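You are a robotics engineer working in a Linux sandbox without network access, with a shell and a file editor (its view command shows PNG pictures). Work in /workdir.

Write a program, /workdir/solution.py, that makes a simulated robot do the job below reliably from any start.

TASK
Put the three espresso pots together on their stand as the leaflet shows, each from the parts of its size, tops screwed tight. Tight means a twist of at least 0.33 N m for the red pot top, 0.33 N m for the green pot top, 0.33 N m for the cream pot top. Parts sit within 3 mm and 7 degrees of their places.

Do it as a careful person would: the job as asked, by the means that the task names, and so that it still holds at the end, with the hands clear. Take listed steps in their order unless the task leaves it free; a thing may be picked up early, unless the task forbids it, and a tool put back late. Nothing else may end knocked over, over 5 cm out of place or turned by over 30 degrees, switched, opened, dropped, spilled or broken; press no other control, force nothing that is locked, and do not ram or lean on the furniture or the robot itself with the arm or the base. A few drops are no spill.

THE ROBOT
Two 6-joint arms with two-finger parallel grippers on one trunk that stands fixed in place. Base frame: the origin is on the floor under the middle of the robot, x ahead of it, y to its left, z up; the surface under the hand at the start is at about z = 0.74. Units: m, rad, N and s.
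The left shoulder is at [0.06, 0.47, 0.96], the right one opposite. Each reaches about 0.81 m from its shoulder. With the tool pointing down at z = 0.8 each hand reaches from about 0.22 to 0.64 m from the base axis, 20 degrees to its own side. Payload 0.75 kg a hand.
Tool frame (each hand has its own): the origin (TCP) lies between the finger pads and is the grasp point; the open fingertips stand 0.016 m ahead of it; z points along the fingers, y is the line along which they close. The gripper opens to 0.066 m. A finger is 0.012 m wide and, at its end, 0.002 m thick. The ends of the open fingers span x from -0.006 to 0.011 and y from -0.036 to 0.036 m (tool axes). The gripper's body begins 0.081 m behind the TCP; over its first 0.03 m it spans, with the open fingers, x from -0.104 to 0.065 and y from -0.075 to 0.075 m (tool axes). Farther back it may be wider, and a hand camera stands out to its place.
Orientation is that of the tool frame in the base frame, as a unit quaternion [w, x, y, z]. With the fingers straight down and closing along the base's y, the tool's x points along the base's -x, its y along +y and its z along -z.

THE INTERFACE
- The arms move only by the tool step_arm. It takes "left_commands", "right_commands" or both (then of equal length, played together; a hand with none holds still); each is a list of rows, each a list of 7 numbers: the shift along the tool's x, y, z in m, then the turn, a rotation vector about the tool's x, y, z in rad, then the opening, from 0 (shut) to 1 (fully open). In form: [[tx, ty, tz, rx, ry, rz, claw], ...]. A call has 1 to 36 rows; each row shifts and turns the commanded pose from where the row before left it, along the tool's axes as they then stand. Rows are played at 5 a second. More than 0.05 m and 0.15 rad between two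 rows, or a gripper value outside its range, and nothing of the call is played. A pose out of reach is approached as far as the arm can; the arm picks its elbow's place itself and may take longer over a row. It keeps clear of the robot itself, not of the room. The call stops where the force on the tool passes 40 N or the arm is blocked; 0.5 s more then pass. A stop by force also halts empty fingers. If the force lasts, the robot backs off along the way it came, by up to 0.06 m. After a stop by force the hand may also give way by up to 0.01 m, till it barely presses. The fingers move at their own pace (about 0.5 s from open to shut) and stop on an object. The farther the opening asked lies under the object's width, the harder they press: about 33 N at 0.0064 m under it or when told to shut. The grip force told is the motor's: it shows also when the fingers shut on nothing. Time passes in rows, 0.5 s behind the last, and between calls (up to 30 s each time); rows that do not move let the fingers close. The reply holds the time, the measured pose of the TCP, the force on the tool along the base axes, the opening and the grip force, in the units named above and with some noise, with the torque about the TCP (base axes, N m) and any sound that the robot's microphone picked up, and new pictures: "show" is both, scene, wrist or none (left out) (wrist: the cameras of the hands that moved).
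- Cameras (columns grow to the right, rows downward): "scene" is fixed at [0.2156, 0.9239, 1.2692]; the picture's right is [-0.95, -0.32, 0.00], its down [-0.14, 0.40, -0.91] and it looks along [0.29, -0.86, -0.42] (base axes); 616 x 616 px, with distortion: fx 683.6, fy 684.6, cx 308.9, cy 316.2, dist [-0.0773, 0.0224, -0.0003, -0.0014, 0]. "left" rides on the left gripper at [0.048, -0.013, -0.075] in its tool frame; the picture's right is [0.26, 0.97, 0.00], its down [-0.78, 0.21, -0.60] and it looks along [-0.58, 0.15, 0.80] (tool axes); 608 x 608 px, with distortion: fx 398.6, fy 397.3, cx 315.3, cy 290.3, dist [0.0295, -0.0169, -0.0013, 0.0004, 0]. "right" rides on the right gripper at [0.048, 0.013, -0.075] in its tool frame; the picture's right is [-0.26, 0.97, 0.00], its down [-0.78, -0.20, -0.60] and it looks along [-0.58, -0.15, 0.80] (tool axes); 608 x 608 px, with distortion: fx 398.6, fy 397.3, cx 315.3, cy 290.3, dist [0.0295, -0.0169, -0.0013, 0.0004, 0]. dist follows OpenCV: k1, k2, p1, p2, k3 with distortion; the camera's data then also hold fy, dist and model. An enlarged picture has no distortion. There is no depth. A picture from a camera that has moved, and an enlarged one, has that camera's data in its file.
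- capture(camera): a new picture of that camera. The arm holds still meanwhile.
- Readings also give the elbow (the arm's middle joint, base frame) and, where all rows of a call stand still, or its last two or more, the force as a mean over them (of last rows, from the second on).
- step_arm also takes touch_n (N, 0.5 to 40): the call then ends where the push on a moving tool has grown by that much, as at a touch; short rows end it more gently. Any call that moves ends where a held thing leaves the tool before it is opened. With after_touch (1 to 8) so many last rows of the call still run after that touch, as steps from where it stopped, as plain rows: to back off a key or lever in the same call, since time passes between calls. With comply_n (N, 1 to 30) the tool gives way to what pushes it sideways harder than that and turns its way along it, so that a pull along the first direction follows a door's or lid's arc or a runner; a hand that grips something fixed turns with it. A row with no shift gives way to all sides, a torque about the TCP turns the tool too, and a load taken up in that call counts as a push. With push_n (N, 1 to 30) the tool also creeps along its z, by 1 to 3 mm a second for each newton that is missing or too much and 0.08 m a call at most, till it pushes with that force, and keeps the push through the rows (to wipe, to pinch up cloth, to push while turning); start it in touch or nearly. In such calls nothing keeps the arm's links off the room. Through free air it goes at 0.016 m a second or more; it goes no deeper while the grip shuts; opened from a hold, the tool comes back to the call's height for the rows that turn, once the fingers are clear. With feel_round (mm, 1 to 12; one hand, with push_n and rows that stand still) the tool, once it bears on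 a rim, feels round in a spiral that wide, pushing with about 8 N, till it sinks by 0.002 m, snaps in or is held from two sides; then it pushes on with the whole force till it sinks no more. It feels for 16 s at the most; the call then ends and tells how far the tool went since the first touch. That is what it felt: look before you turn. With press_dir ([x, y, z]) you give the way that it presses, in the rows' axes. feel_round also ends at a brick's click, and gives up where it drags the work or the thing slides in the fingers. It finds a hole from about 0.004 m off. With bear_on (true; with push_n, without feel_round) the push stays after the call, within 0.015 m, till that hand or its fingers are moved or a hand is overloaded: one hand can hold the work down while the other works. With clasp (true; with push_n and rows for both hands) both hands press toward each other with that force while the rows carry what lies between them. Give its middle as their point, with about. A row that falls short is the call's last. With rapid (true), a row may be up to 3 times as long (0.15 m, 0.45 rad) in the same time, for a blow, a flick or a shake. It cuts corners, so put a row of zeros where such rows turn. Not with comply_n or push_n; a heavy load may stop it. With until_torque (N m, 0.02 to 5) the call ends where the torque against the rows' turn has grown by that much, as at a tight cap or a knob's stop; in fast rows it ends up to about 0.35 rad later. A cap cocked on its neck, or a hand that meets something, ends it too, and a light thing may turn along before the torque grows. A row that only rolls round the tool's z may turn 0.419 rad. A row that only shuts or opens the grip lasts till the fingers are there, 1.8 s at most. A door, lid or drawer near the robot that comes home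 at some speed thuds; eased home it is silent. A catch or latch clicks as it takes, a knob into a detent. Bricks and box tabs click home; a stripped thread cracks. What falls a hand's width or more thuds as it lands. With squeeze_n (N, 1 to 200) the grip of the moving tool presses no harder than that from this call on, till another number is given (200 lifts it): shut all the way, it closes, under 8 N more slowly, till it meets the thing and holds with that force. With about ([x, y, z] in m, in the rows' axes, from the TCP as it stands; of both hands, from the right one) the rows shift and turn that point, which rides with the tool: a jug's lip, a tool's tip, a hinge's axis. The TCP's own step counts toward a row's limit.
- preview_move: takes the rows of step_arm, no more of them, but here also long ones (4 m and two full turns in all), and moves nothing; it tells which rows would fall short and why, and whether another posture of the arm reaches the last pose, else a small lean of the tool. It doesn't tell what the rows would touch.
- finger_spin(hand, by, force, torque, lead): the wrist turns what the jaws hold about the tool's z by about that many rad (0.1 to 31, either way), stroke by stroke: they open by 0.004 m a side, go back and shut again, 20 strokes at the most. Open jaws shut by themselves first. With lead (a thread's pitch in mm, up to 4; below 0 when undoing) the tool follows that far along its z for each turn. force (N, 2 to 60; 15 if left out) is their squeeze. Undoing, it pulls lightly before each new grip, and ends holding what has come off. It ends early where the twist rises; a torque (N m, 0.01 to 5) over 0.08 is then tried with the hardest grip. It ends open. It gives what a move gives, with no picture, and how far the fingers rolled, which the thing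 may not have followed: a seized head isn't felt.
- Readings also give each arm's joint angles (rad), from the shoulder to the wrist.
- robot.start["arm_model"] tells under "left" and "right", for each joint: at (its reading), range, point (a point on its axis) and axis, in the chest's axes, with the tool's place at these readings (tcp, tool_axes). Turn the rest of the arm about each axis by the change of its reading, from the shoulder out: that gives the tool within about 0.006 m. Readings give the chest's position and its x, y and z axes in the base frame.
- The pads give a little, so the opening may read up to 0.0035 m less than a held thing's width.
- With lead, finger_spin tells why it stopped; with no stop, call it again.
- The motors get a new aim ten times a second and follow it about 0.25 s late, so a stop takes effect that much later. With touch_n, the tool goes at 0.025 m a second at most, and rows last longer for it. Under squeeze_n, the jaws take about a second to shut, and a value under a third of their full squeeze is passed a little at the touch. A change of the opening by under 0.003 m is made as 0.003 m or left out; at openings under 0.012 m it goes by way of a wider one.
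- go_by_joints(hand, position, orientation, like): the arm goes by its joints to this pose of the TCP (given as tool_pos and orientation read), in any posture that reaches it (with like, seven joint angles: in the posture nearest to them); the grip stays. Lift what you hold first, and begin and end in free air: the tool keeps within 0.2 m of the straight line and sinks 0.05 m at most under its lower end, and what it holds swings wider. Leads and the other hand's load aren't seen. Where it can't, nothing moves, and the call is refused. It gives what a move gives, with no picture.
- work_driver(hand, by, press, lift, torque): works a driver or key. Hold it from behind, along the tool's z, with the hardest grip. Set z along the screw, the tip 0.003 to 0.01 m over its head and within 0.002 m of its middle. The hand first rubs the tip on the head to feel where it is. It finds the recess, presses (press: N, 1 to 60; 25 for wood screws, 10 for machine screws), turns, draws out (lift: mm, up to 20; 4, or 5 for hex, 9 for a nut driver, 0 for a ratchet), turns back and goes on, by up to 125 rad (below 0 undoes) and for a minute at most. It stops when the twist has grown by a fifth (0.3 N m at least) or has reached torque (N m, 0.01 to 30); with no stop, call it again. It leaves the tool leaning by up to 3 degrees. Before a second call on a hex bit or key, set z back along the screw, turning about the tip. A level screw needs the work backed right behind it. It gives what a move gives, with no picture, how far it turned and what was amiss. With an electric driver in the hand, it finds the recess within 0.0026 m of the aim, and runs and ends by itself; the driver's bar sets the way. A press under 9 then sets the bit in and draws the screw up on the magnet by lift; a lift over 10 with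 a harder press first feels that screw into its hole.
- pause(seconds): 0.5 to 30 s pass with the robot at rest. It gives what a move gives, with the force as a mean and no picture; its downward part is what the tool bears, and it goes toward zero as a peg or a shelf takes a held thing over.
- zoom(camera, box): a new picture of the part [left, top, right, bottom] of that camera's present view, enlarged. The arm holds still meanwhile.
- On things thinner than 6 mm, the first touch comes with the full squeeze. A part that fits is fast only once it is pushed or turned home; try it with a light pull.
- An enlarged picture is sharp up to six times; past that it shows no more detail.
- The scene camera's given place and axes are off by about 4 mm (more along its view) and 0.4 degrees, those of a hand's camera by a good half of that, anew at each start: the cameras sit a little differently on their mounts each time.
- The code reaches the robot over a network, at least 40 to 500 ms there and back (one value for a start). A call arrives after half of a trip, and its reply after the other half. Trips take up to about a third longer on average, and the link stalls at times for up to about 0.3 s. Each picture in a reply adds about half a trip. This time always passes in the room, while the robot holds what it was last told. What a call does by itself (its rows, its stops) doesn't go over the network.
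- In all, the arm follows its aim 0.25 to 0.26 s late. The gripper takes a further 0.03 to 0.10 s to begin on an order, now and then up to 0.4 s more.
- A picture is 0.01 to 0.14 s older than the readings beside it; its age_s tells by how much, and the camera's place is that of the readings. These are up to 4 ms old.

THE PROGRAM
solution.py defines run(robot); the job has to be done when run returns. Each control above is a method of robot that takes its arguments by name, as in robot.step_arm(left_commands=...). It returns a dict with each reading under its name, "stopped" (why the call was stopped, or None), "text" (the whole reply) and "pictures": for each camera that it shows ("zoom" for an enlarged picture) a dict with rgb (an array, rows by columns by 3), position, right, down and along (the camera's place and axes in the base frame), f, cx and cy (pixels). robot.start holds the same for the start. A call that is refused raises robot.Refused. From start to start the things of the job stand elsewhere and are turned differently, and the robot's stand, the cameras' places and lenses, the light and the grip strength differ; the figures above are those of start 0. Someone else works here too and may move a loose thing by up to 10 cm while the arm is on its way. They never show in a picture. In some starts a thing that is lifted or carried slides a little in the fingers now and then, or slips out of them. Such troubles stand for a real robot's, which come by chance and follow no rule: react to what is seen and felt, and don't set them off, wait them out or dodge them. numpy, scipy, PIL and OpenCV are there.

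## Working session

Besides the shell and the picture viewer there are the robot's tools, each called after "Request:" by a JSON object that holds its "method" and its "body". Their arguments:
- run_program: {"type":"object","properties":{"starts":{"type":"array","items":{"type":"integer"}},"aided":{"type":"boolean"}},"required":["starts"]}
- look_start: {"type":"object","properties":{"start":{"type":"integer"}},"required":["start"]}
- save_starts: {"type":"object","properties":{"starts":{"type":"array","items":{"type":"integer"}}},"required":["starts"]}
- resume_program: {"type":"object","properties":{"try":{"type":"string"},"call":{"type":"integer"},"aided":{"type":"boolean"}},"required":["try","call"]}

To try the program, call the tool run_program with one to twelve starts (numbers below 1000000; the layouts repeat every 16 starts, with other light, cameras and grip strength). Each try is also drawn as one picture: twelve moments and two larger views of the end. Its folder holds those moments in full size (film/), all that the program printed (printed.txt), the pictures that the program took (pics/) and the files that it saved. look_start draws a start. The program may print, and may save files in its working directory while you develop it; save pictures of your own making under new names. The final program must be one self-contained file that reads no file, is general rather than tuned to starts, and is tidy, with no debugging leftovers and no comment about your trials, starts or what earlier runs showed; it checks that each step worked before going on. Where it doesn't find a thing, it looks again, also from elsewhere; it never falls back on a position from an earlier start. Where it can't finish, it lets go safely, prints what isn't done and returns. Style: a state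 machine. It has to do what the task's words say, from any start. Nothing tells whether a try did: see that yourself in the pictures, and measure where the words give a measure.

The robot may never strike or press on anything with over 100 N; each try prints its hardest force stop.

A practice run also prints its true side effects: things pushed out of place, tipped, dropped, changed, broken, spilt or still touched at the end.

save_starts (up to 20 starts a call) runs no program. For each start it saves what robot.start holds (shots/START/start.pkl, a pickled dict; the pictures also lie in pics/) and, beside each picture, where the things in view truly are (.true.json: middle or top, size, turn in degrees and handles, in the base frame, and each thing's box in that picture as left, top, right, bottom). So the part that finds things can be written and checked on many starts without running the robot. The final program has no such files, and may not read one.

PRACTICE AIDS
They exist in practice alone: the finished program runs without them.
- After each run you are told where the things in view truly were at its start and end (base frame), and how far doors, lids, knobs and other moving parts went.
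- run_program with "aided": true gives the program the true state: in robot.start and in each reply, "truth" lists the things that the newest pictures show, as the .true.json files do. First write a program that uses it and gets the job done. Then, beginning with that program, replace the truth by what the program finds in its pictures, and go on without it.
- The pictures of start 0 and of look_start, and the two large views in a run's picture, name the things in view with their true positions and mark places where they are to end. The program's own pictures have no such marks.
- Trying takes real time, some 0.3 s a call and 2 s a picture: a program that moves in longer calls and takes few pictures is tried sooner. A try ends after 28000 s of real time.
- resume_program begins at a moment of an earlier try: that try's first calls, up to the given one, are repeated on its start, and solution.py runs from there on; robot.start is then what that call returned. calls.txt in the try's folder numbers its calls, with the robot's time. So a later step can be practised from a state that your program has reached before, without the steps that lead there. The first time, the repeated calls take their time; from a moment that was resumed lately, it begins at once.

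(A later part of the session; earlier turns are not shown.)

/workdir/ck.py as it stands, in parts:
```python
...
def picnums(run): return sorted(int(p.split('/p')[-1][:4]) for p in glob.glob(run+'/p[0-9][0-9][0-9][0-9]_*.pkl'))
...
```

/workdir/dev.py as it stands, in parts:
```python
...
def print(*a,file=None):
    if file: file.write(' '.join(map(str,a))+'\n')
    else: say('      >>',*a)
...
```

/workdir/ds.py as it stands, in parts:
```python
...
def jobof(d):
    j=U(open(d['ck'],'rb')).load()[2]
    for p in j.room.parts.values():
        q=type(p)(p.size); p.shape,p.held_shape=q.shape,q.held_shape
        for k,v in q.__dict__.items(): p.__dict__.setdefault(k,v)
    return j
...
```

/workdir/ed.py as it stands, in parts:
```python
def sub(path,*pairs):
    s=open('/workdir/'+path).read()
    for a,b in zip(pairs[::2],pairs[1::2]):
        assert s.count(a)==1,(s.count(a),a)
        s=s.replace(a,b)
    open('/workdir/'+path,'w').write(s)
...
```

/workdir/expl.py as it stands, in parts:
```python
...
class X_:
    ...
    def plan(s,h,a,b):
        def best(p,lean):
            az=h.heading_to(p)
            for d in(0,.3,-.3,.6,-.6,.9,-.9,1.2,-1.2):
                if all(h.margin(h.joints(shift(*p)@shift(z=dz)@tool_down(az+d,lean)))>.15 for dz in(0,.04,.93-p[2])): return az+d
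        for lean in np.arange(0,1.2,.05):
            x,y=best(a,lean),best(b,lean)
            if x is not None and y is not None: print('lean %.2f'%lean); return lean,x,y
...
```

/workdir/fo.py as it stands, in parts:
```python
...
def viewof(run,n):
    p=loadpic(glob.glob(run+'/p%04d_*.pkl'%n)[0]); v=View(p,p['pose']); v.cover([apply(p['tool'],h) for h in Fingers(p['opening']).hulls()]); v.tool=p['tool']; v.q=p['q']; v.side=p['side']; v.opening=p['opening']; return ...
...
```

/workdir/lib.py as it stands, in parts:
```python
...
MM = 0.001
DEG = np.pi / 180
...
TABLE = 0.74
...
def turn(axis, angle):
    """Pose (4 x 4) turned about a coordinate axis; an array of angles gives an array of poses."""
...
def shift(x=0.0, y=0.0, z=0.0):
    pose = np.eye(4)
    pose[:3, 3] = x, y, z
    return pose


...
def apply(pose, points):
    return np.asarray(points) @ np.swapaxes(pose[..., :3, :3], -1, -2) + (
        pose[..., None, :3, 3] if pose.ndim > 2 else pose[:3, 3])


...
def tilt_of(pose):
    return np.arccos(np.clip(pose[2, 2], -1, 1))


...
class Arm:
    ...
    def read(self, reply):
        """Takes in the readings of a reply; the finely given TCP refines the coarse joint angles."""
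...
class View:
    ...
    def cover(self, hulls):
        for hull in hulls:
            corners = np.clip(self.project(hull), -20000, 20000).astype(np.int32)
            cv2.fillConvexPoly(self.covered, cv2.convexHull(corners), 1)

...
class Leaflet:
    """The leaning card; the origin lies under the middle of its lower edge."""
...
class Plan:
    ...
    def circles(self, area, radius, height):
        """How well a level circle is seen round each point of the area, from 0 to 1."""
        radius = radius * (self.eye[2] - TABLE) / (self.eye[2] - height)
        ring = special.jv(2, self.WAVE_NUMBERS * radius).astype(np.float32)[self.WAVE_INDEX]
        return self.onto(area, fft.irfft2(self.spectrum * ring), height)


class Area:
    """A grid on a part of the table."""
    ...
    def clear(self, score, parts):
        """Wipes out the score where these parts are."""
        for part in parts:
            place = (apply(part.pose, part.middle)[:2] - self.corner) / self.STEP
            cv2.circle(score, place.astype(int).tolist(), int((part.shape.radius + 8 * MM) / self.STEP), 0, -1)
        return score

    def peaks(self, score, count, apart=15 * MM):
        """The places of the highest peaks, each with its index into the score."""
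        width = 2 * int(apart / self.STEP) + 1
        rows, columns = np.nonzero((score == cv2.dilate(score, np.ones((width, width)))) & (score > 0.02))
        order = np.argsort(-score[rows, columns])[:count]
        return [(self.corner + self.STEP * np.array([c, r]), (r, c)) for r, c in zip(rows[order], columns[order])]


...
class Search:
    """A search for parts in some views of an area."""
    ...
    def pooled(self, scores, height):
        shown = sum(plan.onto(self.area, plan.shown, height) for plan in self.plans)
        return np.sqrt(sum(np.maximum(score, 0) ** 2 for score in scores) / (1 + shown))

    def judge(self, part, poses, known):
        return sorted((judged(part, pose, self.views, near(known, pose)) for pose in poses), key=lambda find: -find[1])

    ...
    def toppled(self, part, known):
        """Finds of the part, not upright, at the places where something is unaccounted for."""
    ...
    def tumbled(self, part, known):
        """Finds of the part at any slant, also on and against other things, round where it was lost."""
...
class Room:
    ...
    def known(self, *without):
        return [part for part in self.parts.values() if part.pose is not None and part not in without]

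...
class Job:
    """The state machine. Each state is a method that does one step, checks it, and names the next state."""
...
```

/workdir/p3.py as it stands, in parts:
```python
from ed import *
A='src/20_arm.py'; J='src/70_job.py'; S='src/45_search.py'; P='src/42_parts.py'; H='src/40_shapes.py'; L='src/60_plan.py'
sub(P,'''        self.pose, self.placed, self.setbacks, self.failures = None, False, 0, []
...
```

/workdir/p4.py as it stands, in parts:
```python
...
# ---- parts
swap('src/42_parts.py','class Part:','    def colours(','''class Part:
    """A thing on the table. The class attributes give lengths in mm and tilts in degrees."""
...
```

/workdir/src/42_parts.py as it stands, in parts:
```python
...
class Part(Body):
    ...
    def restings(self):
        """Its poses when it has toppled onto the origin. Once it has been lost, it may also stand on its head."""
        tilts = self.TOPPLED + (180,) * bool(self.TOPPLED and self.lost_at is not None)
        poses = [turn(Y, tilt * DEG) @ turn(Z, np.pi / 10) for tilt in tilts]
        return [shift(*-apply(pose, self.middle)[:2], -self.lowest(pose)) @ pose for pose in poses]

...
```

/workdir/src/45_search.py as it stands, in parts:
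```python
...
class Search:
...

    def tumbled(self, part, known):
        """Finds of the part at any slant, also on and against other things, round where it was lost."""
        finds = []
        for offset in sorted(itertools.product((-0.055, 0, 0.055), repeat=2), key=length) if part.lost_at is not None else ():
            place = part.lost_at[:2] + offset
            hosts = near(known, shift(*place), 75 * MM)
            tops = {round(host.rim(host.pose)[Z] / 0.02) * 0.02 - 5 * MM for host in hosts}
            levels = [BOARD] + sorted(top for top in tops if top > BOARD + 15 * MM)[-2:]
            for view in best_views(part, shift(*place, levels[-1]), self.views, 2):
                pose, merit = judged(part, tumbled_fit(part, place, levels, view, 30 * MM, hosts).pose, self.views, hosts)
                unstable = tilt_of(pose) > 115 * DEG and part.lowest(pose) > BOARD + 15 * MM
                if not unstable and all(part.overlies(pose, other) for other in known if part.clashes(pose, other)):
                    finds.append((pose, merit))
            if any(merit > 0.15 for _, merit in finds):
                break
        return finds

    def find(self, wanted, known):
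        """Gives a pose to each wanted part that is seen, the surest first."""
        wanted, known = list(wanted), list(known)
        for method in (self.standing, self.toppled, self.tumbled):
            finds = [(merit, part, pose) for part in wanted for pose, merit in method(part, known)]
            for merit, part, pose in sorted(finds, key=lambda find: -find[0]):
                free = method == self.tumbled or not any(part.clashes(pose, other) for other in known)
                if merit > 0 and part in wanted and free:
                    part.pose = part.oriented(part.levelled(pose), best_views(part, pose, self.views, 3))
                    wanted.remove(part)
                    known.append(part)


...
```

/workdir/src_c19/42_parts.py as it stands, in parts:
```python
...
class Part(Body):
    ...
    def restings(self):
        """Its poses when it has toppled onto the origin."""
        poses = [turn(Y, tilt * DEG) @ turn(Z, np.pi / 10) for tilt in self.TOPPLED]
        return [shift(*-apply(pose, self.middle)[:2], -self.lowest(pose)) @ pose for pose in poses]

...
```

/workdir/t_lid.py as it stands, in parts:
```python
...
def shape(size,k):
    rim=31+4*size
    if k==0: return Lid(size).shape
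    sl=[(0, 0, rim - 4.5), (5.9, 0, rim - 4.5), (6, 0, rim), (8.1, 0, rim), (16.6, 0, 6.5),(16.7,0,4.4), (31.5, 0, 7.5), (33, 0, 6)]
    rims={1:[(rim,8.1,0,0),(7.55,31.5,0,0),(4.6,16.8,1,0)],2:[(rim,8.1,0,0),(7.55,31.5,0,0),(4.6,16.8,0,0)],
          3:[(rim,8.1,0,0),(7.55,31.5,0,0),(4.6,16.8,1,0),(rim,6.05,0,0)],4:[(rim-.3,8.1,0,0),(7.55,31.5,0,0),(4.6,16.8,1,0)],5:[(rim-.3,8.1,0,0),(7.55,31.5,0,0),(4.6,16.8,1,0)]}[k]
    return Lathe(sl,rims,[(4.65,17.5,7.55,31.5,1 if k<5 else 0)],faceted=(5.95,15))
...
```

```bash
cd /workdir; head -3 runs/060_start113/calls.txt; wc -l runs/060_start113/calls.txt; sed -n 120,124p runs/060_start113/calls.txt | cut -c1-150;  sed -n 236,242p runs/060_start113/calls.txt | cut -c1-150; cat ed.py
cat > hs2.py <<'E'
from ds import *
from fo import viewof
import time
run='runs/060_start113'
j=jobof(dict(ck=run+'/ck0118_survey.pkl')); room=j.room; b=room.parts[Boiler,1]
ns=[n for n in picnums(run) if 118<n<=160]
views=[viewof(run,n) for n in ns]
for v in views: v.cover([apply(room.leaflet, Leaflet.CORNERS)])
S=Search(views,Area(*Job.CORNERS)); known=room.known()
def inverted(self,part,known):
    radius, z = max(part.shape.rims)[:2]
    level = TABLE + part.shape.height - z*MM
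    score = self.area.clear(self.pooled((plan.circles(self.area, 0.95*radius*MM, level) for plan in self.plans), level), known)
    return self.judge(part, [shift(*place, TABLE + part.shape.height) @ turn(Y, np.pi) for place, _ in self.area.peaks(score, 16)], known)
def show(nm,f):
    t=time.time(); F=sorted(f(),key=lambda x:-x[1]); print(nm,'%.0fs'%(time.time()-t),[(p[:3,3].round(3).tolist(),round(tilt_of(p)/DEG),round(m,2)) for p,m in F[:4]])
show('inv',lambda:inverted(S,b,known))
for K in (Basket,Top):
    for s in range(3):
        p=K(s); p.lost_at=b.lost_at; show(p.name,lambda:inverted(S,p,known))
b.lost_at=np.array([0.6,0.2,0.9]); show('tumbled',lambda:S.tumbled(b,known))
show('toppled',lambda:S.toppled(b,known))
E
python3 hs2.py
```

```text
1 0.8 s go_by_joints
2 4.0 s step_arm
3 4.0 s capture
340 runs/060_start113/calls.txt
120 194.7 s step_arm
121 196.7 s step_arm
122 197.4 s go_by_joints
123 199.8 s step_arm
124 199.9 s capture
236 383.5 s step_arm
237 383.5 s capture
238 385.7 s step_arm
239 385.8 s capture
240 419.6 s step_arm
241 419.6 s capture
242 421.8 s step_arm
def sub(path,*pairs):
    s=open('/workdir/'+path).read()
    for a,b in zip(pairs[::2],pairs[1::2]):
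        assert s.count(a)==1,(s.count(a),a)
        s=s.replace(a,b)
    open('/workdir/'+path,'w').write(s)
def swap(path,start,end,new):
    s=open('/workdir/'+path).read(); assert s.count(start)==1,(s.count(start),start)
    i=s.index(start); j=s.index(end,i+1) if end else len(s)
    open('/workdir/'+path,'w').write(s[:i]+new+s[j:])
inv 1s [([0.639, 0.222, 0.8], 179, np.float64(0.1)), ([0.787, -0.04, 0.797], 176, np.float64(-0.1)), ([0.725, 0.352, 0.797], 179, np.float64(-0.26)), ([0.787, 0.363, 0.797], 179, np.float64(-0.32))]
small basket 0s [([0.598, -0.02, 0.786], 178, np.float64(-0.28)), ([0.271, 0.411, 0.786], 178, np.float64(-0.33)), ([0.675, 0.208, 0.786], 180, np.float64(-0.37)), ([0.583, -0.347, 0.786], 178, np.float64(-0.41))]
medium basket 0s [([0.699, -0.026, 0.794], 179, np.float64(-0.23)), ([0.599, -0.02, 0.794], 179, np.float64(-0.27)), ([0.268, 0.411, 0.795], 179, np.float64(-0.36)), ([0.578, -0.347, 0.794], 180, np.float64(-0.38))]
large basket 0s [([0.637, 0.227, 0.802], 179, np.float64(-0.19)), ([0.474, -0.359, 0.802], 180, np.float64(-0.28)), ([0.842, -0.014, 0.801], 179, np.float64(-0.31)), ([0.574, -0.35, 0.802], 179, np.float64(-0.33))]
small top 1s [([0.459, 0.134, 0.803], 180, np.float64(-0.47)), ([0.495, 0.123, 0.803], 180, np.float64(-0.47)), ([0.372, 0.048, 0.803], 179, np.float64(-0.47)), ([0.61, -0.243, 0.803], 180, np.float64(-0.47))]
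medium top 1s [([0.515, 0.578, 0.811], 180, np.float64(-0.36)), ([0.274, 0.151, 0.811], 178, np.float64(-0.38)), ([0.275, 0.175, 0.81], 179, np.float64(-0.4)), ([0.792, 0.486, 0.812], 179, np.float64(-0.44))]
large top 1s [([0.367, 0.058, 0.819], 179, np.float64(-0.11)), ([0.651, 0.227, 0.819], 179, np.float64(-0.17)), ([0.487, 0.32, 0.819], 179, np.float64(-0.19)), ([0.477, 0.132, 0.819], 180, np.float64(-0.28))]
tumbled 18s [([0.638, 0.221, 0.805], 180, np.float64(0.11)), ([0.637, 0.221, 0.805], 180, np.float64(0.11)), ([0.637, 0.221, 0.805], 180, np.float64(0.11)), ([0.637, 0.221, 0.806], 180, np.float64(0.11))]
toppled 36s [([0.495, -0.327, 0.774], 94, np.float64(-0.06)), ([0.294, 0.372, 0.797], 176, np.float64(-0.09)), ([0.551, -0.065, 0.779], 98, np.float64(-0.1)), ([0.53, -0.028, 0.778], 103, np.float64(-0.1))]
```

```bash
cd /workdir; python3 - <<'E'
from ed import *
sub('src/42_parts.py','''        """Its poses when it has toppled onto the origin. Once it has been lost, it may also stand on its head."""
        tilts = self.TOPPLED + (180,) * bool(self.TOPPLED and self.lost_at is not None)
        poses = [turn(Y, tilt * DEG) @ turn(Z, np.pi / 10) for tilt in tilts]
''','''        """Its poses when it has toppled onto the origin."""
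        poses = [turn(Y, tilt * DEG) @ turn(Z, np.pi / 10) for tilt in self.TOPPLED]
''')
sub('src/45_search.py','''    def tumbled(self, part, known):
''','''    def inverted(self, part, known):
        """Finds of a lost part that stands on its head, at the places where its widest rim seems to show."""
        if not part.TOPPLED or part.lost_at is None:
            return []
        (radius, z), foot = np.array(max(part.shape.rims)[:2]) * MM, TABLE + part.shape.height
        score = self.pooled((plan.circles(self.area, 0.95 * radius, foot - z) for plan in self.plans), foot - z)
        peaks = self.area.peaks(self.area.clear(score, known), 16)
        return self.judge(part, [shift(*place, foot) @ turn(Y, np.pi) for place, _ in peaks], known)

    def tumbled(self, part, known):
''','(self.standing, self.toppled, self.tumbled)','(self.standing, self.toppled, self.inverted, self.tumbled)')
E
cat > e_h.py <<'E'

RESUME='060_start113/ck0118_choose.pkl'
def HOOK(job):
    for h in job.hands: h.read(job.robot.start)
    job.part=job.room.parts[Boiler,1]; job.part.pose=shift(0.58,0.22,0.85); job.state='locate'; job.part.setbacks=1
    job.room.parts[Boiler,0].placed=True
def STOP_AT(job):
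    return job.state=='choose' and (job.room.parts[Boiler,1].placed or job.robot.n>230)
E
./build.sh dev.py e_h.py; cat src/60_plan.py | sed -n 150,245p
```

```text
        cost = self.effort(hand, poses, opening, [basket], low - 2 * MM) + basket.unease(poses, 0.15, 0.3)
        lie = shift(*-apply(basket.pose, basket.middle)[:2], -low) @ basket.pose
        places = np.vstack([spot @ turn(Z, SPINS) @ lie for spot in self.spots(basket)])
        further = self.effort(hand, places @ pinches[cost.argmin()], opening, [basket], TABLE - 4 * MM)
        return Transfer(cost.min() + further.min() + 6 * abs(slant), hand, pinches[cost.argmin()], places[further.argmin()], False)

    def strokes(self, hands, top):
        """The easiest way to turn a top with the fingers spread inside its rim."""
        ways = []
        for hand, lean, aside in itertools.product(hands, np.arange(0, 0.9, 0.05), (0, -0.2, 0.2)):
            way = Strokes(0, hand, hand.heading_to(top.pose[:3, 3]) + aside, lean, np.clip(0.2 / (lean + 0.01), 0.42, 0.9))
            cost = self.effort(hand, top.spread(way, np.linspace(-1, 1, 5)), top.span, self.pot(top.size))
            ways.append(way._replace(cost=cost.max() + 0.6 * lean ** 2 + abs(aside)))
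        return min(ways, key=lambda way: way.cost)

    def pinch(self, hand, boiler, way, back):
        """The effort and tool pose of the easiest pinch of a boiler's neck, along a way and so far back from its middle."""
        found = []
        for pitch in np.arange(-4, 10) / 10:
            poses = shift(z=5.5 * MM) @ boiler.pose @ boiler.grasps(pitch)[0]
            poses[:, :3, 3] -= back * np.cross(poses[:, :3, Y], [0, 0, 1])
            cost = self.effort(hand, poses, FULL_OPENING, self.pot(boiler.size))
            cost += (pitch - 0.25 * (back > 0)) ** 2 + 6 * (1 - np.abs(poses[:, :2, Y] @ way))
            found.append((cost.min(), poses[cost.argmin()]))
        return min(found, key=lambda one: one[0])

    def sweep(self, hand, basket, way):
        """The effort and first tool pose of the easiest sweep of the shut fingertips along a way, within a hooked basket."""
        boiler, (headings, leans) = self.seat_of(basket), np.reshape(np.meshgrid(SPINS, np.arange(12) / 10), (2, -1))
        poses = tool_down(headings, leans) @ shift(*-Fingers.TIP)
        poses[:, :3, 3] += [*basket.rim(basket.pose)[:2], boiler.rim(boiler.pose)[Z] + 13 * MM]
        cost = self.effort(hand, poses, 0, [basket, boiler]) + leans ** 2 + 2 * np.maximum(-poses[:, :3, Z] @ way, 0)
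        return cost.min(), poses[cost.argmin()]

    def heave(self, hand, part):
        """The effort, opening and tool poses of the easiest push that tips a part off its head, in an arc about its far edge."""
        head, wall = part.shape.slices[-1, 2], [*part.shape.walls(12 * MM)][1]
        opening, touch, found = 0.7 * wall, [0.1 * wall + 2 * MM - head - wall, 0, part.shape.height - 12 * MM], []
        for heading in SPINS:
            edge = shift(*part.rim(part.pose)) @ turn(Z, heading) @ shift(head)
            tips = apply(edge @ turn(Y, np.linspace(0, 1, 7)), [touch])[:, 0]
            tips = np.vstack([tips[0] - 16 * MM * edge[:3, X], tips])
            fallen = edge @ turn(Y, np.pi / 2) @ inverse(edge) @ part.pose
            crowded = np.interp(self.clearance(apply(fallen, part.points())[None], [part])[0] / MM, (-20, 0, 30), (20, 4, 0))
            for lean, roll in itertools.product((0.6, 0.85), (0, np.pi)):
                poses = np.array([shift(*tip) for tip in tips]) @ tool_down(heading, lean) @ turn(Z, roll) @ shift(*-Fingers.TIP)
                cost = self.effort(hand, poses, opening, [part]) + part.unease(poses, 0.15, 0.3)
                found.append((cost.max() + crowded, (opening, poses, fallen)))
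        return min(found, key=lambda one: one[0])

    def sighting(self, hand, target, distance, heading, lean, twist=np.eye(4)):
        """A free tool pose that faces a target, leant no more than it needs to be; None if there is none."""
        for farther, more in itertools.product((1, 1.3), np.arange(0, 1.15, 0.05)):
            pose = hand.facing(target, distance * farther, tool_down(heading, lean + more) @ twist)
            pose[Y, 3], pose[Z, 3] = min(pose[Y, 3], self.left_end - 0.13), max(pose[Z, 3], TABLE + 0.13)
            if hand.margin(hand.joints(pose)) > 0.1 and self.hand_clearance(pose[None], FULL_OPENING)[0] > 20 * MM:
                return pose
        return None

    def vantage(self, hand, pose, part, thing, hiders=()):
        """A tool pose a little above this one, from which the camera sees much of a thing, for the work on a part."""
        offsets = np.array(list(itertools.product((-50, -25, 0, 25, 50), (-50, -25, 0, 25, 50), (20, 45, 70)))) * MM
        poses = np.array([shift(*offset) for offset in offsets]) @ pose
        points = np.vstack([hand.points(), self.BODY])
        gaps = np.minimum(*(self.clearance(apply(ends, points), [hand.load]) for ends in (poses, (poses + pose) / 2)))
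        able = (hand.margin(hand.joints(poses)) > 0.02) & (gaps > min(gaps.max(), 8 * MM) - MM)
        view, best, most = hand.view_of(hand.lens), shift(z=20 * MM) @ pose, 0
        favours = (1 - 3 * length(offsets)) * 0.6 ** part.unease(poses, 30 * MM, 0.3)
        for tool, favour in zip(poses[able], favours[able]):
            view.pose = tool @ hand.mount
            load = [Body(hand.load.shape, tool @ hand.load_pose)] if hand.load else []
            slant = length(unit(view.eye - apply(thing.pose, [0, 0, thing.shape.height]))[:2])
            pixels = Outline(thing.shape, thing.pose, view, load + list(hiders)).pixels
            worth = np.clip(np.minimum(pixels, view.size - pixels).min(1) / 60, 0, 1).sum() * favour * min(1, 0.5 + slant)
            best, most = (tool, worth) if worth > most else (best, most)
        return best

    def path(self, hand, pose):
        """The lowest joint path to a pose that keeps clear of what is known, and above what may be unknown."""
        goal, shares = hand.joints(pose), np.linspace(0, 1, 41)[:, None]
        if np.isnan(goal).any():
            raise Trouble(f"a pose is out of the {hand.side} arm's reach")
        line = hand.q + (goal - hand.q) * np.clip(1.4 * shares - 0.2, 0, 1)
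        hump = np.clip(4 * np.minimum(shares, 1 - shares), 0, 1)
        points, best, least = np.vstack([hand.points(), self.BODY]), None, np.inf
        for lift, fold in sorted(itertools.product((0, 0.05, 0.1, 0.15, 0.2, 0.3, 0.4, 0.55, 0.7), (0, 0.25, 0.5)), key=sum):
            path = np.clip(line + hump * [0, -lift - fold / 2, fold, 0, -fold / 2, 0], *JOINT_RANGE)
            poses = hand.pose(path)
            swept, tools = apply(poses, points), poses[:, :3, 3]
            gaps = np.stack([self.clearance(swept, [hand.load]), swept[..., Z].min(-1) - self.TALLEST])
            wanted = np.minimum(*(gaps[:, [end]] - 2 * MM + 0.3 * length(tools - tools[end]) for end in (0, -1)))
            lack = (np.minimum(wanted, (15 if hand.load else 35) * MM) - gaps).max()
            best, least = (path, lack) if lack < least else (best, least)
            if least <= 0:
                break
        return np.vstack([hand.q, best])
```

Request:
{"method": "resume_program", "body": {"try": "060_start113", "call": 239, "aided": true}}

```text
start 113: the program ran to its end; ended at 692 s after 116 calls; force stops 0; side effects: none; picture: runs/061_start113/film.png
truly, at the start (base frame, m): pot stand middle [0.419, 0.131, 0.749], turned -86.0 degrees; small pot boiler middle [0.452, 0.428, 0.773], turned -165.0 degrees; small coffee basket middle [0.583, -0.025, 0.763], turned -112.0 degrees; small gasket middle [0.408, -0.16, 0.757], turned -90.0 degrees; small filter disc middle [0.328, -0.248, 0.757], turned -90.0 degrees; red pot lid middle [0.49, -0.072, 0.764], turned -90.0 degrees; medium pot boiler middle [0.555, 0.395, 0.777], turned -90.0 degrees; medium coffee basket middle [0.542, -0.332, 0.767], turned 104.0 degrees; medium gasket middle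 [0.408, -0.248, 0.757], turned -90.0 degrees; medium filter disc middle [0.328, -0.072, 0.757], turned -90.0 degrees; green pot lid middle [0.698, -0.132, 0.756], turned 84.0 degrees; large pot boiler middle [0.296, 0.357, 0.781], turned 41.0 degrees; large coffee basket middle [0.451, -0.35, 0.771], turned -92.0 degrees; large gasket middle [0.408, -0.072, 0.757], turned -90.0 degrees; large filter disc middle [0.328, -0.16, 0.757], turned -90.0 degrees; cream pot lid middle [0.49, -0.16, 0.764], turned -90.0 degrees
truly, at the end (base frame, m): pot stand middle [0.419, 0.131, 0.749], turned -86.0 degrees; small pot boiler middle [0.359, 0.2, 0.777], turned 148.0 degrees; small coffee basket middle [0.583, -0.025, 0.763], turned -112.0 degrees; small gasket middle [0.408, -0.16, 0.757], turned -90.0 degrees; small filter disc middle [0.328, -0.248, 0.757], turned -90.0 degrees; red pot lid middle [0.49, -0.072, 0.764], turned -90.0 degrees; medium pot boiler middle [0.655, 0.149, 0.769], turned -70.0 degrees; medium coffee basket middle [0.542, -0.332, 0.767], turned 104.0 degrees; medium gasket middle [0.408, -0.248, 0.757], turned -90.0 degrees; medium filter disc middle [0.328, -0.072, 0.757], turned -90.0 degrees; green pot lid middle [0.698, -0.132, 0.756], turned 84.0 degrees; large pot boiler middle [0.474, 0.135, 0.785], turned 23.0 degrees; large coffee basket middle [0.451, -0.35, 0.771], turned -92.0 degrees; large gasket middle [0.408, -0.072, 0.757], turned -90.0 degrees; large filter disc middle [0.328, -0.16, 0.757], turned -90.0 degrees; cream pot lid middle [0.49, -0.16, 0.764], turned -90.0 degrees
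```

```bash
cd /workdir; cat runs/061_start113/dev.txt | cut -c1-220 | head -150
```

```text
118   locate
      cpu 23 s
      >> No hand can take the medium boiler where it is seen.
125   inspect
      examined 127 medium boiler n151 sup 0.55 [-0.1, 0.3, 0.7] tilt 179.4
127   overturn
      !! locate None open 25.5
140   locate
      cpu 22 s
      >> No hand can take the medium boiler where it is seen.
      !! locate None open 65.4
146   locate
      cpu 22 s
152 == approach large boiler left cost 0.03 final True pitch 0.10 at [295.7, 354.7, 750.8]
      examined 154 large boiler n215 sup 0.57 [-1.3, 0.8, -1.0] tilt 0.3
154   take
      open 61.2 of 61.3
160   carry
      held_fit 162 large boiler n179 sup 0.58 [1.2, -1.2, 0.0] tilt 1.1
      seat_fit 163 ring n39 sup 0.71 [0.2, -0.4, -0.1] tilt 0.0
163   lower
      held_fit 165 large boiler n180 sup 0.59 [0.0, 0.0, -0.1] tilt 0.1
      settled 165 175 True [-0.2, 0.2, -2.2]
      sink 175 181 [0.8, -1.2, 3.4] q [-0.69  0.74  1.24  0.03  1.09  0.13]
183   verify
      examined 185 large boiler n214 sup 0.53 [-0.1, 0.0, 3.2] tilt 0.8
      placed_fit 185 large boiler n214 sup 0.53 [-0.1, 0.0, 3.2] tilt 0.8
      >> The large boiler is in its place.
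      offset [-0.8, 0.6, -0.0] choose True True TRUE [-0.0, 0.3, 0.0] tilt 0 yaw 23.0 (0)
      >> No hand can take the medium boiler where it is seen.
185   inspect
      examined 187 medium boiler n149 sup 0.56 [-0.2, 0.5, 0.3] tilt 179.7
187   overturn
      !! locate None open 24.3
194   locate
      cpu 22 s
      >> No hand can take the medium boiler where it is seen.
200   inspect
      examined 202 medium boiler n150 sup 0.54 [0.1, -0.2, 0.2] tilt 179.8
202   overturn
      !! locate None open 23.9
208   locate
      cpu 22 s
      >> No hand can take the medium boiler where it is seen.
      !! locate None open 65.7
214   locate
      cpu 22 s
      >> No hand can take the medium boiler where it is seen.
220   inspect
      examined 222 medium boiler n154 sup 0.53 [0.9, -0.4, 1.3] tilt 179.5
222   overturn
      !! locate None open 23.9
228   locate
      cpu 24 s
```

View /workdir/runs/061_start113/film.png

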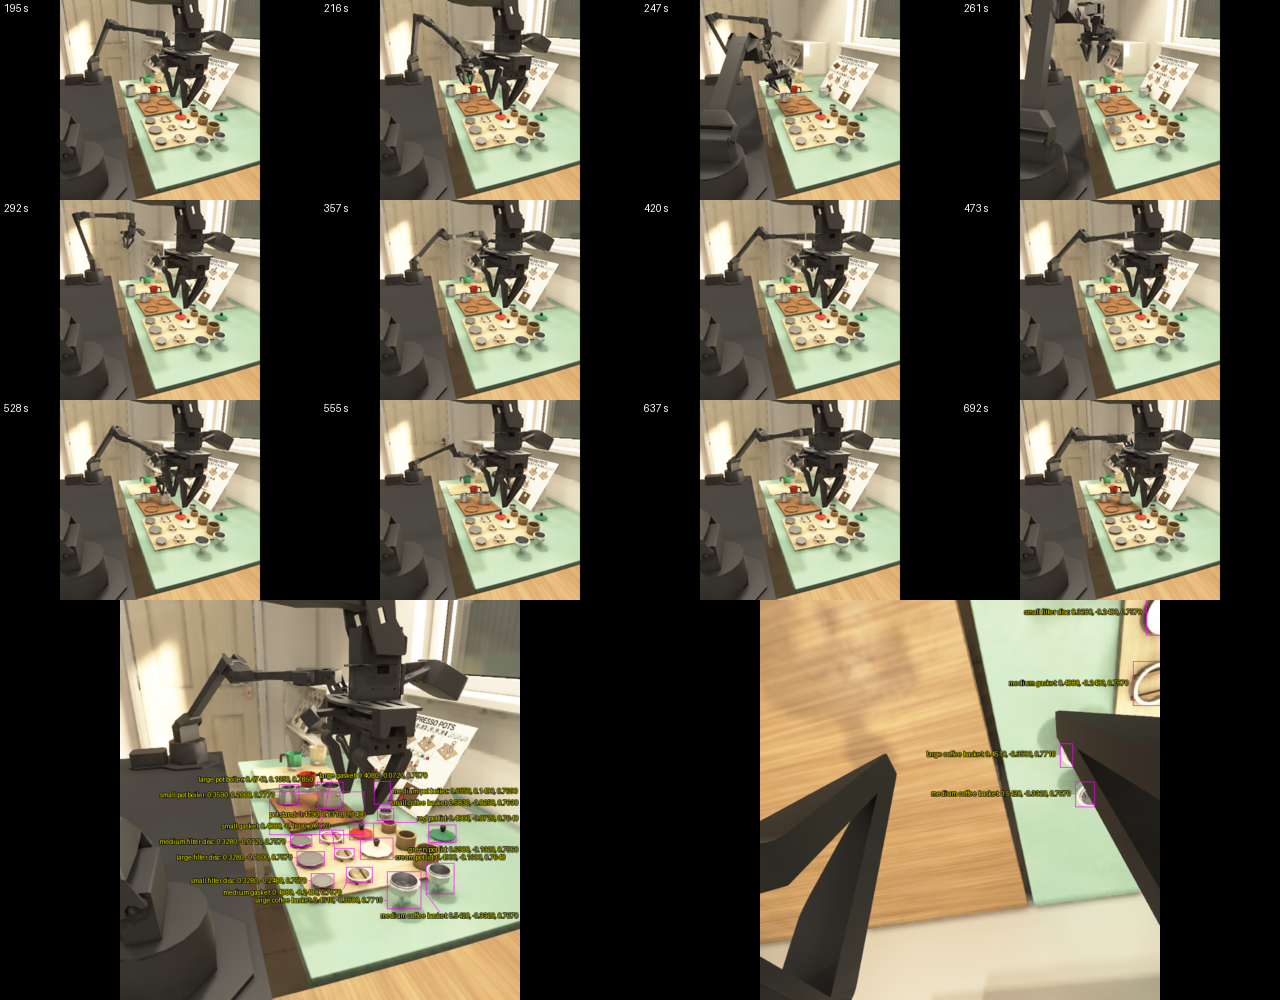

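```bash
cd /workdir; python3 - <<'E'
import json
for l in map(json.loads,open('runs/061_start113/log.jsonl')):
    if 126<=l['n']<=142 or 186<=l['n']<=196 or 201<=l['n']<=210 or 221<=l['n']<=230:
        t=[(x['centre'],x.get('tilt')) for x in l.get('truth',[]) or [] if x['name']=='medium pot boiler']
        print(l['n'],l['call'],l['kw'].get('left_commands'),l.get('left_tool_pos'),l.get('left_orientation'),l.get('left_force'),l.get('stopped'),t)
E
python3 fo.py 061 127 142 187 196; sed -n 1,109p src/50_hand.py
```

```text
126 step_arm 6 [0.5776, 0.2509, 0.9372] [0.036, 0.325, 0.945, 0.016] [6.0, -3.2, 5.3] None [([0.641, 0.228, 0.769], 180)]
127 zoom None None None None None [([0.641, 0.228, 0.769], 180)]
128 step_arm 13 [0.6379, 0.2811, 0.826] [0.272, 0.641, 0.665, -0.27] [-1.9, 0.4, 3.8] None [([0.641, 0.228, 0.769], 180)]
129 step_arm 3 [0.6368, 0.2808, 0.8062] [0.272, 0.641, 0.663, -0.277] [-17.5, 1.8, 3.6] None [([0.641, 0.228, 0.769], 180)]
130 step_arm 1 [0.6395, 0.2804, 0.8068] [0.278, 0.638, 0.664, -0.275] [1.0, 0.0, 3.2] None [([0.641, 0.228, 0.769], 180)]
131 step_arm 1 [0.6393, 0.2806, 0.8064] [0.277, 0.637, 0.664, -0.275] [7.5, -1.0, 1.0] None [([0.641, 0.228, 0.769], 180)]
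132 step_arm 1 [0.638, 0.2809, 0.8058] [0.274, 0.64, 0.663, -0.276] [4.6, -0.7, 1.9] None [([0.641, 0.228, 0.769], 180)]
133 step_arm 4 [0.6362, 0.2814, 0.7939] [0.271, 0.64, 0.663, -0.278] [-12.4, 2.2, 4.4] None [([0.641, 0.228, 0.769], 180)]
134 step_arm 1 [0.638, 0.2809, 0.7904] [0.275, 0.638, 0.665, -0.274] [4.0, 0.6, 2.3] None [([0.641, 0.228, 0.769], 180)]
135 step_arm 1 [0.6381, 0.2798, 0.7904] [0.276, 0.64, 0.663, -0.274] [1.3, 0.0, 1.7] None [([0.641, 0.228, 0.769], 180)]
136 step_arm 1 [0.6361, 0.2797, 0.7915] [0.276, 0.638, 0.662, -0.28] [-16.1, -0.3, 4.1] None [([0.641, 0.228, 0.769], 180)]
137 step_arm 1 [0.6362, 0.2804, 0.7913] [0.275, 0.638, 0.662, -0.282] [-24.2, 1.8, 4.8] None [([0.641, 0.228, 0.769], 180)]
138 step_arm 1 [0.6385, 0.2808, 0.7913] [0.278, 0.636, 0.664, -0.278] [-7.6, 0.7, 3.9] None [([0.641, 0.228, 0.769], 180)]
139 step_arm 23 [0.6386, 0.2017, 0.8159] [0.276, 0.638, 0.665, -0.273] [-16.6, 3.8, 4.4] None [([0.641, 0.204, 0.769], 180)]
140 step_arm 3 [0.6383, 0.201, 0.8381] [0.274, 0.636, 0.667, -0.276] [-3.4, 1.3, -7.0] None [([0.641, 0.204, 0.769], 180)]
141 step_arm 16 [0.5777, 0.2287, 0.9628] [0.044, 0.09, 0.995, 0.015] [25.4, -12.8, 4.4] None [([0.641, 0.204, 0.769], 180)]
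142 capture None None None None None [([0.641, 0.204, 0.769], 180)]
186 step_arm 7 [0.5725, 0.2088, 0.9361] [0.039, 0.198, 0.979, 0.014] [-12.5, 6.6, -2.4] None [([0.641, 0.204, 0.769], 180)]
187 zoom None None None None None [([0.641, 0.204, 0.769], 180)]
188 step_arm 20 [0.637, 0.2605, 0.823] [0.273, 0.664, -0.64, 0.273] [7.1, -0.2, 3.2] None [([0.641, 0.204, 0.769], 180)]
189 step_arm 3 [0.6373, 0.2607, 0.8009] [0.273, 0.665, -0.638, 0.275] [3.3, -0.8, 3.3] None [([0.641, 0.204, 0.769], 180)]
190 step_arm 4 [0.6364, 0.2606, 0.7861] [0.275, 0.665, -0.637, 0.275] [-26.1, 1.4, 4.9] None [([0.641, 0.204, 0.769], 180)]
191 step_arm 1 [0.6368, 0.2599, 0.7862] [0.276, 0.663, -0.639, 0.277] [-18.8, 1.2, 4.4] None [([0.641, 0.204, 0.769], 180)]
192 step_arm 1 [0.6364, 0.2605, 0.7869] [0.278, 0.661, -0.639, 0.277] [-23.4, 1.7, 5.0] None [([0.641, 0.204, 0.769], 180)]
193 step_arm 23 [0.6393, 0.181, 0.812] [0.273, 0.666, -0.636, 0.279] [-28.4, 6.9, 3.6] None [([0.641, 0.184, 0.769], 180)]
194 step_arm 3 [0.6387, 0.1805, 0.8343] [0.274, 0.668, -0.635, 0.276] [-3.9, 0.1, -7.5] None [([0.641, 0.184, 0.769], 180)]
195 step_arm 20 [0.5506, 0.1245, 0.9426] [0.143, 0.139, 0.98, -0.007] [20.1, -15.0, 0.4] None [([0.641, 0.184, 0.769], 180)]
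196 capture None None None None None [([0.641, 0.184, 0.769], 180)]
201 step_arm 7 [0.5787, 0.212, 0.9363] [0.033, 0.35, 0.936, 0.014] [3.5, -1.2, 3.4] None [([0.641, 0.184, 0.769], 180)]
202 zoom None None None None None [([0.641, 0.184, 0.769], 180)]
203 step_arm 12 [0.6191, 0.234, 0.8275] [0.318, 0.533, 0.751, -0.224] [20.1, -4.3, -6.7] None [([0.641, 0.184, 0.769], 180)]
204 step_arm 3 [0.618, 0.2337, 0.8087] [0.324, 0.532, 0.749, -0.224] [2.2, -0.2, 4.4] None [([0.641, 0.184, 0.769], 180)]
205 step_arm 5 [0.6152, 0.2341, 0.7911] [0.316, 0.532, 0.751, -0.228] [-16.2, 3.7, 5.5] None [([0.641, 0.184, 0.769], 180)]
206 step_arm 1 [0.6173, 0.2329, 0.793] [0.322, 0.531, 0.75, -0.229] [-16.9, 3.7, 5.4] None [([0.641, 0.184, 0.769], 180)]
207 step_arm 23 [0.6453, 0.1588, 0.818] [0.324, 0.531, 0.751, -0.223] [-16.7, 5.7, 4.2] None [([0.648, 0.166, 0.769], 180)]
208 step_arm 3 [0.6466, 0.1573, 0.8442] [0.329, 0.529, 0.75, -0.223] [8.5, -3.9, -7.1] None [([0.648, 0.166, 0.769], 180)]
209 step_arm 14 [0.5176, 0.0962, 0.9513] [0.12, 0.161, 0.98, -0.007] [-0.9, 0.7, 3.7] None [([0.648, 0.166, 0.769], 180)]
210 capture None None None None None [([0.648, 0.166, 0.769], 180)]
221 step_arm 5 [0.573, 0.1776, 0.9338] [0.069, 0.218, 0.973, 0.007] [20.9, -13.4, 0.7] None [([0.648, 0.166, 0.769], 180)]
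222 zoom None None None None None [([0.648, 0.166, 0.769], 180)]
223 step_arm 23 [0.6251, 0.2189, 0.8221] [0.223, 0.751, -0.532, 0.321] [-3.7, -0.4, 2.8] None [([0.648, 0.166, 0.769], 180)]
224 step_arm 3 [0.6231, 0.2185, 0.804] [0.229, 0.75, -0.533, 0.317] [-17.3, 4.1, 4.7] None [([0.648, 0.166, 0.769], 180)]
225 step_arm 1 [0.6249, 0.2186, 0.8047] [0.227, 0.749, -0.533, 0.322] [-16.1, 4.3, 5.0] None [([0.648, 0.166, 0.769], 180)]
226 step_arm 5 [0.6252, 0.2187, 0.7883] [0.227, 0.749, -0.533, 0.322] [-17.5, 4.2, 5.6] None [([0.648, 0.166, 0.769], 180)]
227 step_arm 24 [0.6526, 0.143, 0.8138] [0.22, 0.752, -0.529, 0.326] [-24.1, 9.5, 2.8] None [([0.655, 0.149, 0.769], 180)]
228 step_arm 3 [0.6531, 0.1422, 0.8392] [0.221, 0.752, -0.527, 0.328] [2.3, -0.9, -7.3] None [([0.655, 0.149, 0.769], 180)]
229 step_arm 21 [0.5275, 0.16, 0.9618] [0.042, 0.131, 0.99, 0.013] [-4.4, 3.1, -8.0] None [([0.655, 0.149, 0.769], 180)]
230 capture None None None None None [([0.655, 0.149, 0.769], 180)]


# ---------------------------------------------------------------- an arm with its camera

class Hand(Arm):
    """An arm that looks with its camera."""

    def __init__(self, robot, side):
        super().__init__(robot, side)
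        self.lens = robot.start["pictures"][side]
        self.sightings, self.parked, self.balance = [], False, np.ones(3)
        self.load, self.load_pose = None, None

    def look(self, at=None, radius=None):
        """A new view; enlarged to this radius round a point, if one is given."""
        camera = self.pose() @ self.mount
        if at is None:
            picture = self.robot.capture(camera=self.side)["pictures"][self.side]
        else:
            whole = View(self.lens, camera)
            half = int(np.clip(radius * whole.scale(at), 60, whole.size.min() // 2))
            column, row = np.clip(whole.project(at), half, whole.size - half).astype(int).tolist()
            box = [column - half, row - half, column + half, row + half]
            picture = self.robot.zoom(camera=self.side, box=box)["pictures"]["zoom"]
        return self.view_of(picture)

    def view_of(self, picture):
        view = View(picture, self.pose() @ self.mount)
        view.hand, view.joints, view.balance = self, self.q.copy(), self.balance
        view.cover([apply(self.pose(), hull) for hull in Fingers(self.opening).hulls()])
        return view

    def points(self):
        """Points of the fingers and of what they hold, in the tool frame."""
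        held = [apply(self.load_pose, self.load.points())] if self.load else []
        return np.vstack([Fingers(self.claw * FULL_OPENING if self.claw else self.opening).points()] + held)

    def find_mount(self, picture):
        """Corrects the camera's place on the gripper, and its colour cast, by how it sees the fingers."""
        fingers, view = Fingers(self.opening), View(picture, self.mount)
        start = slid(fingers, np.eye(4), [view], 12 * MM)[0]
        fit = Fit(fingers, np.eye(4), [4 * MM] * 3 + [0.003] * 3, [view],
                  np.array([5, 4, 3, 2, 1, 0.6]) * MM, start=start)
        if fit.support > 0.6:
            self.mount = inverse(fit.pose) @ self.mount
        pixels = view.rgb[self.view_of(picture).covered > 0].astype(float)
        grey = pixels[pixels.sum(1) <= np.percentile(pixels.sum(1), 75)].mean(0)
        self.balance = Fingers.COLOUR * grey[1] / grey

    def facing(self, target, distance, orientation):
        """The tool pose in this orientation that has the target between the fingertips in the picture."""
        eye = self.mount[:3, 3]
        pose = orientation.copy()
        pose[:3, 3] = target - orientation[:3, :3] @ (eye + distance * unit(Fingers.TIP + [6 * MM, 0, 0] - eye))
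        return pose

    def heading_to(self, point):
        return np.arctan2(point[1] - self.shoulder[1], point[0] - self.shoulder[0])


class Calibration:
    """The errors of both arms, and the stand's place, from sightings of the stand."""

    OFFSETS = [12, 12, 12, 40, 40, 40]
    FLEX = [10] * 6
    BASE = [10, 5, 2, 3, 3, 1]
    MOUNT = [0.5, 0.3, 0.4, 1.5, 2, 1]
    SPREAD = np.array([OFFSETS, FLEX, BASE, MOUNT]) * 1e-3
    USUAL_FLEX = np.array([0, -5, -8, -6, 4, 0]) * 1e-3

    def __init__(self, hands, stand):
        self.hands, self.stand, self.first = hands, stand, stand
        self.mounts = [hand.mount for hand in hands]
        self.values = np.zeros(3 + 24 * len(hands))

    def add(self, view, fit):
        """Notes where the stand was relative to the camera, and how sure that is."""
        axes = np.kron(np.eye(2), view.pose[:3, :3])
        doubt = np.linalg.inv(fit.information + np.eye(6)) + np.diag([0.4 * MM] * 3 + [0.0015] * 3) ** 2
        weight = np.linalg.cholesky(np.linalg.inv(axes.T @ doubt @ axes)).T
        view.hand.sightings.append((view.joints, inverse(view.pose) @ fit.pose, weight))

    def adopt(self, values):
        self.values = values
        self.stand = nudged(self.first, np.array([values[0], values[1], 0, 0, 0, values[2] * 4]) * 0.03)
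        for hand, mount, own in zip(self.hands, self.mounts, values[3:].reshape(-1, 4, 6) * self.SPREAD):
            hand.offsets, hand.flex = own[0], own[1] + self.USUAL_FLEX
            hand.base = nudged(shift(*hand.shoulder), own[2]) @ shift(*-hand.shoulder)
            hand.mount = nudged(np.eye(4), own[3]) @ mount

    def misses(self, values):
        self.adopt(values)
        found = [values]
        for hand in self.hands:
            if hand.sightings:
                joints, seen, weights = map(np.array, zip(*hand.sightings))
                expected = inverse(hand.pose(joints) @ hand.mount) @ self.stand
                twist = Rotation.from_matrix(seen[:, :3, :3] @ np.swapaxes(expected[:, :3, :3], 1, 2)).as_rotvec()
                found.append((weights @ np.c_[seen[:, :3, 3] - expected[:, :3, 3], twist][..., None]).ravel())
        return np.concatenate(found)

    def solve(self):
        values = self.values
        for width in (100, 5, 3, 3):
            misses = self.misses(values)
            slope = np.stack([self.misses(values + step) - misses for step in np.eye(len(values)) * 1e-5], 1) / 1e-5
            weights = np.where(np.arange(len(misses)) < len(values), 1, 1 / (1 + (misses / width) ** 2))
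            values = values - np.linalg.solve(slope.T @ (slope * weights[:, None]), slope.T @ (weights * misses))
        self.adopt(values)Traceback (most recent call last):
  File "/workdir/fo.py", line 22, in <module>
    a=str(min(int(p.split('/p')[-1][:4]) for p in glob.glob(run+'/p[0-9][0-9][0-9][0-9]_*.pkl') if int(p.split('/p')[-1][:4])>=int(a)))
                                                            ~~~^~~~~~~~~~~~~~~~~~~~~~~~~~~~~~~
TypeError: unsupported operand type(s) for +: 'function' and 'str'
```

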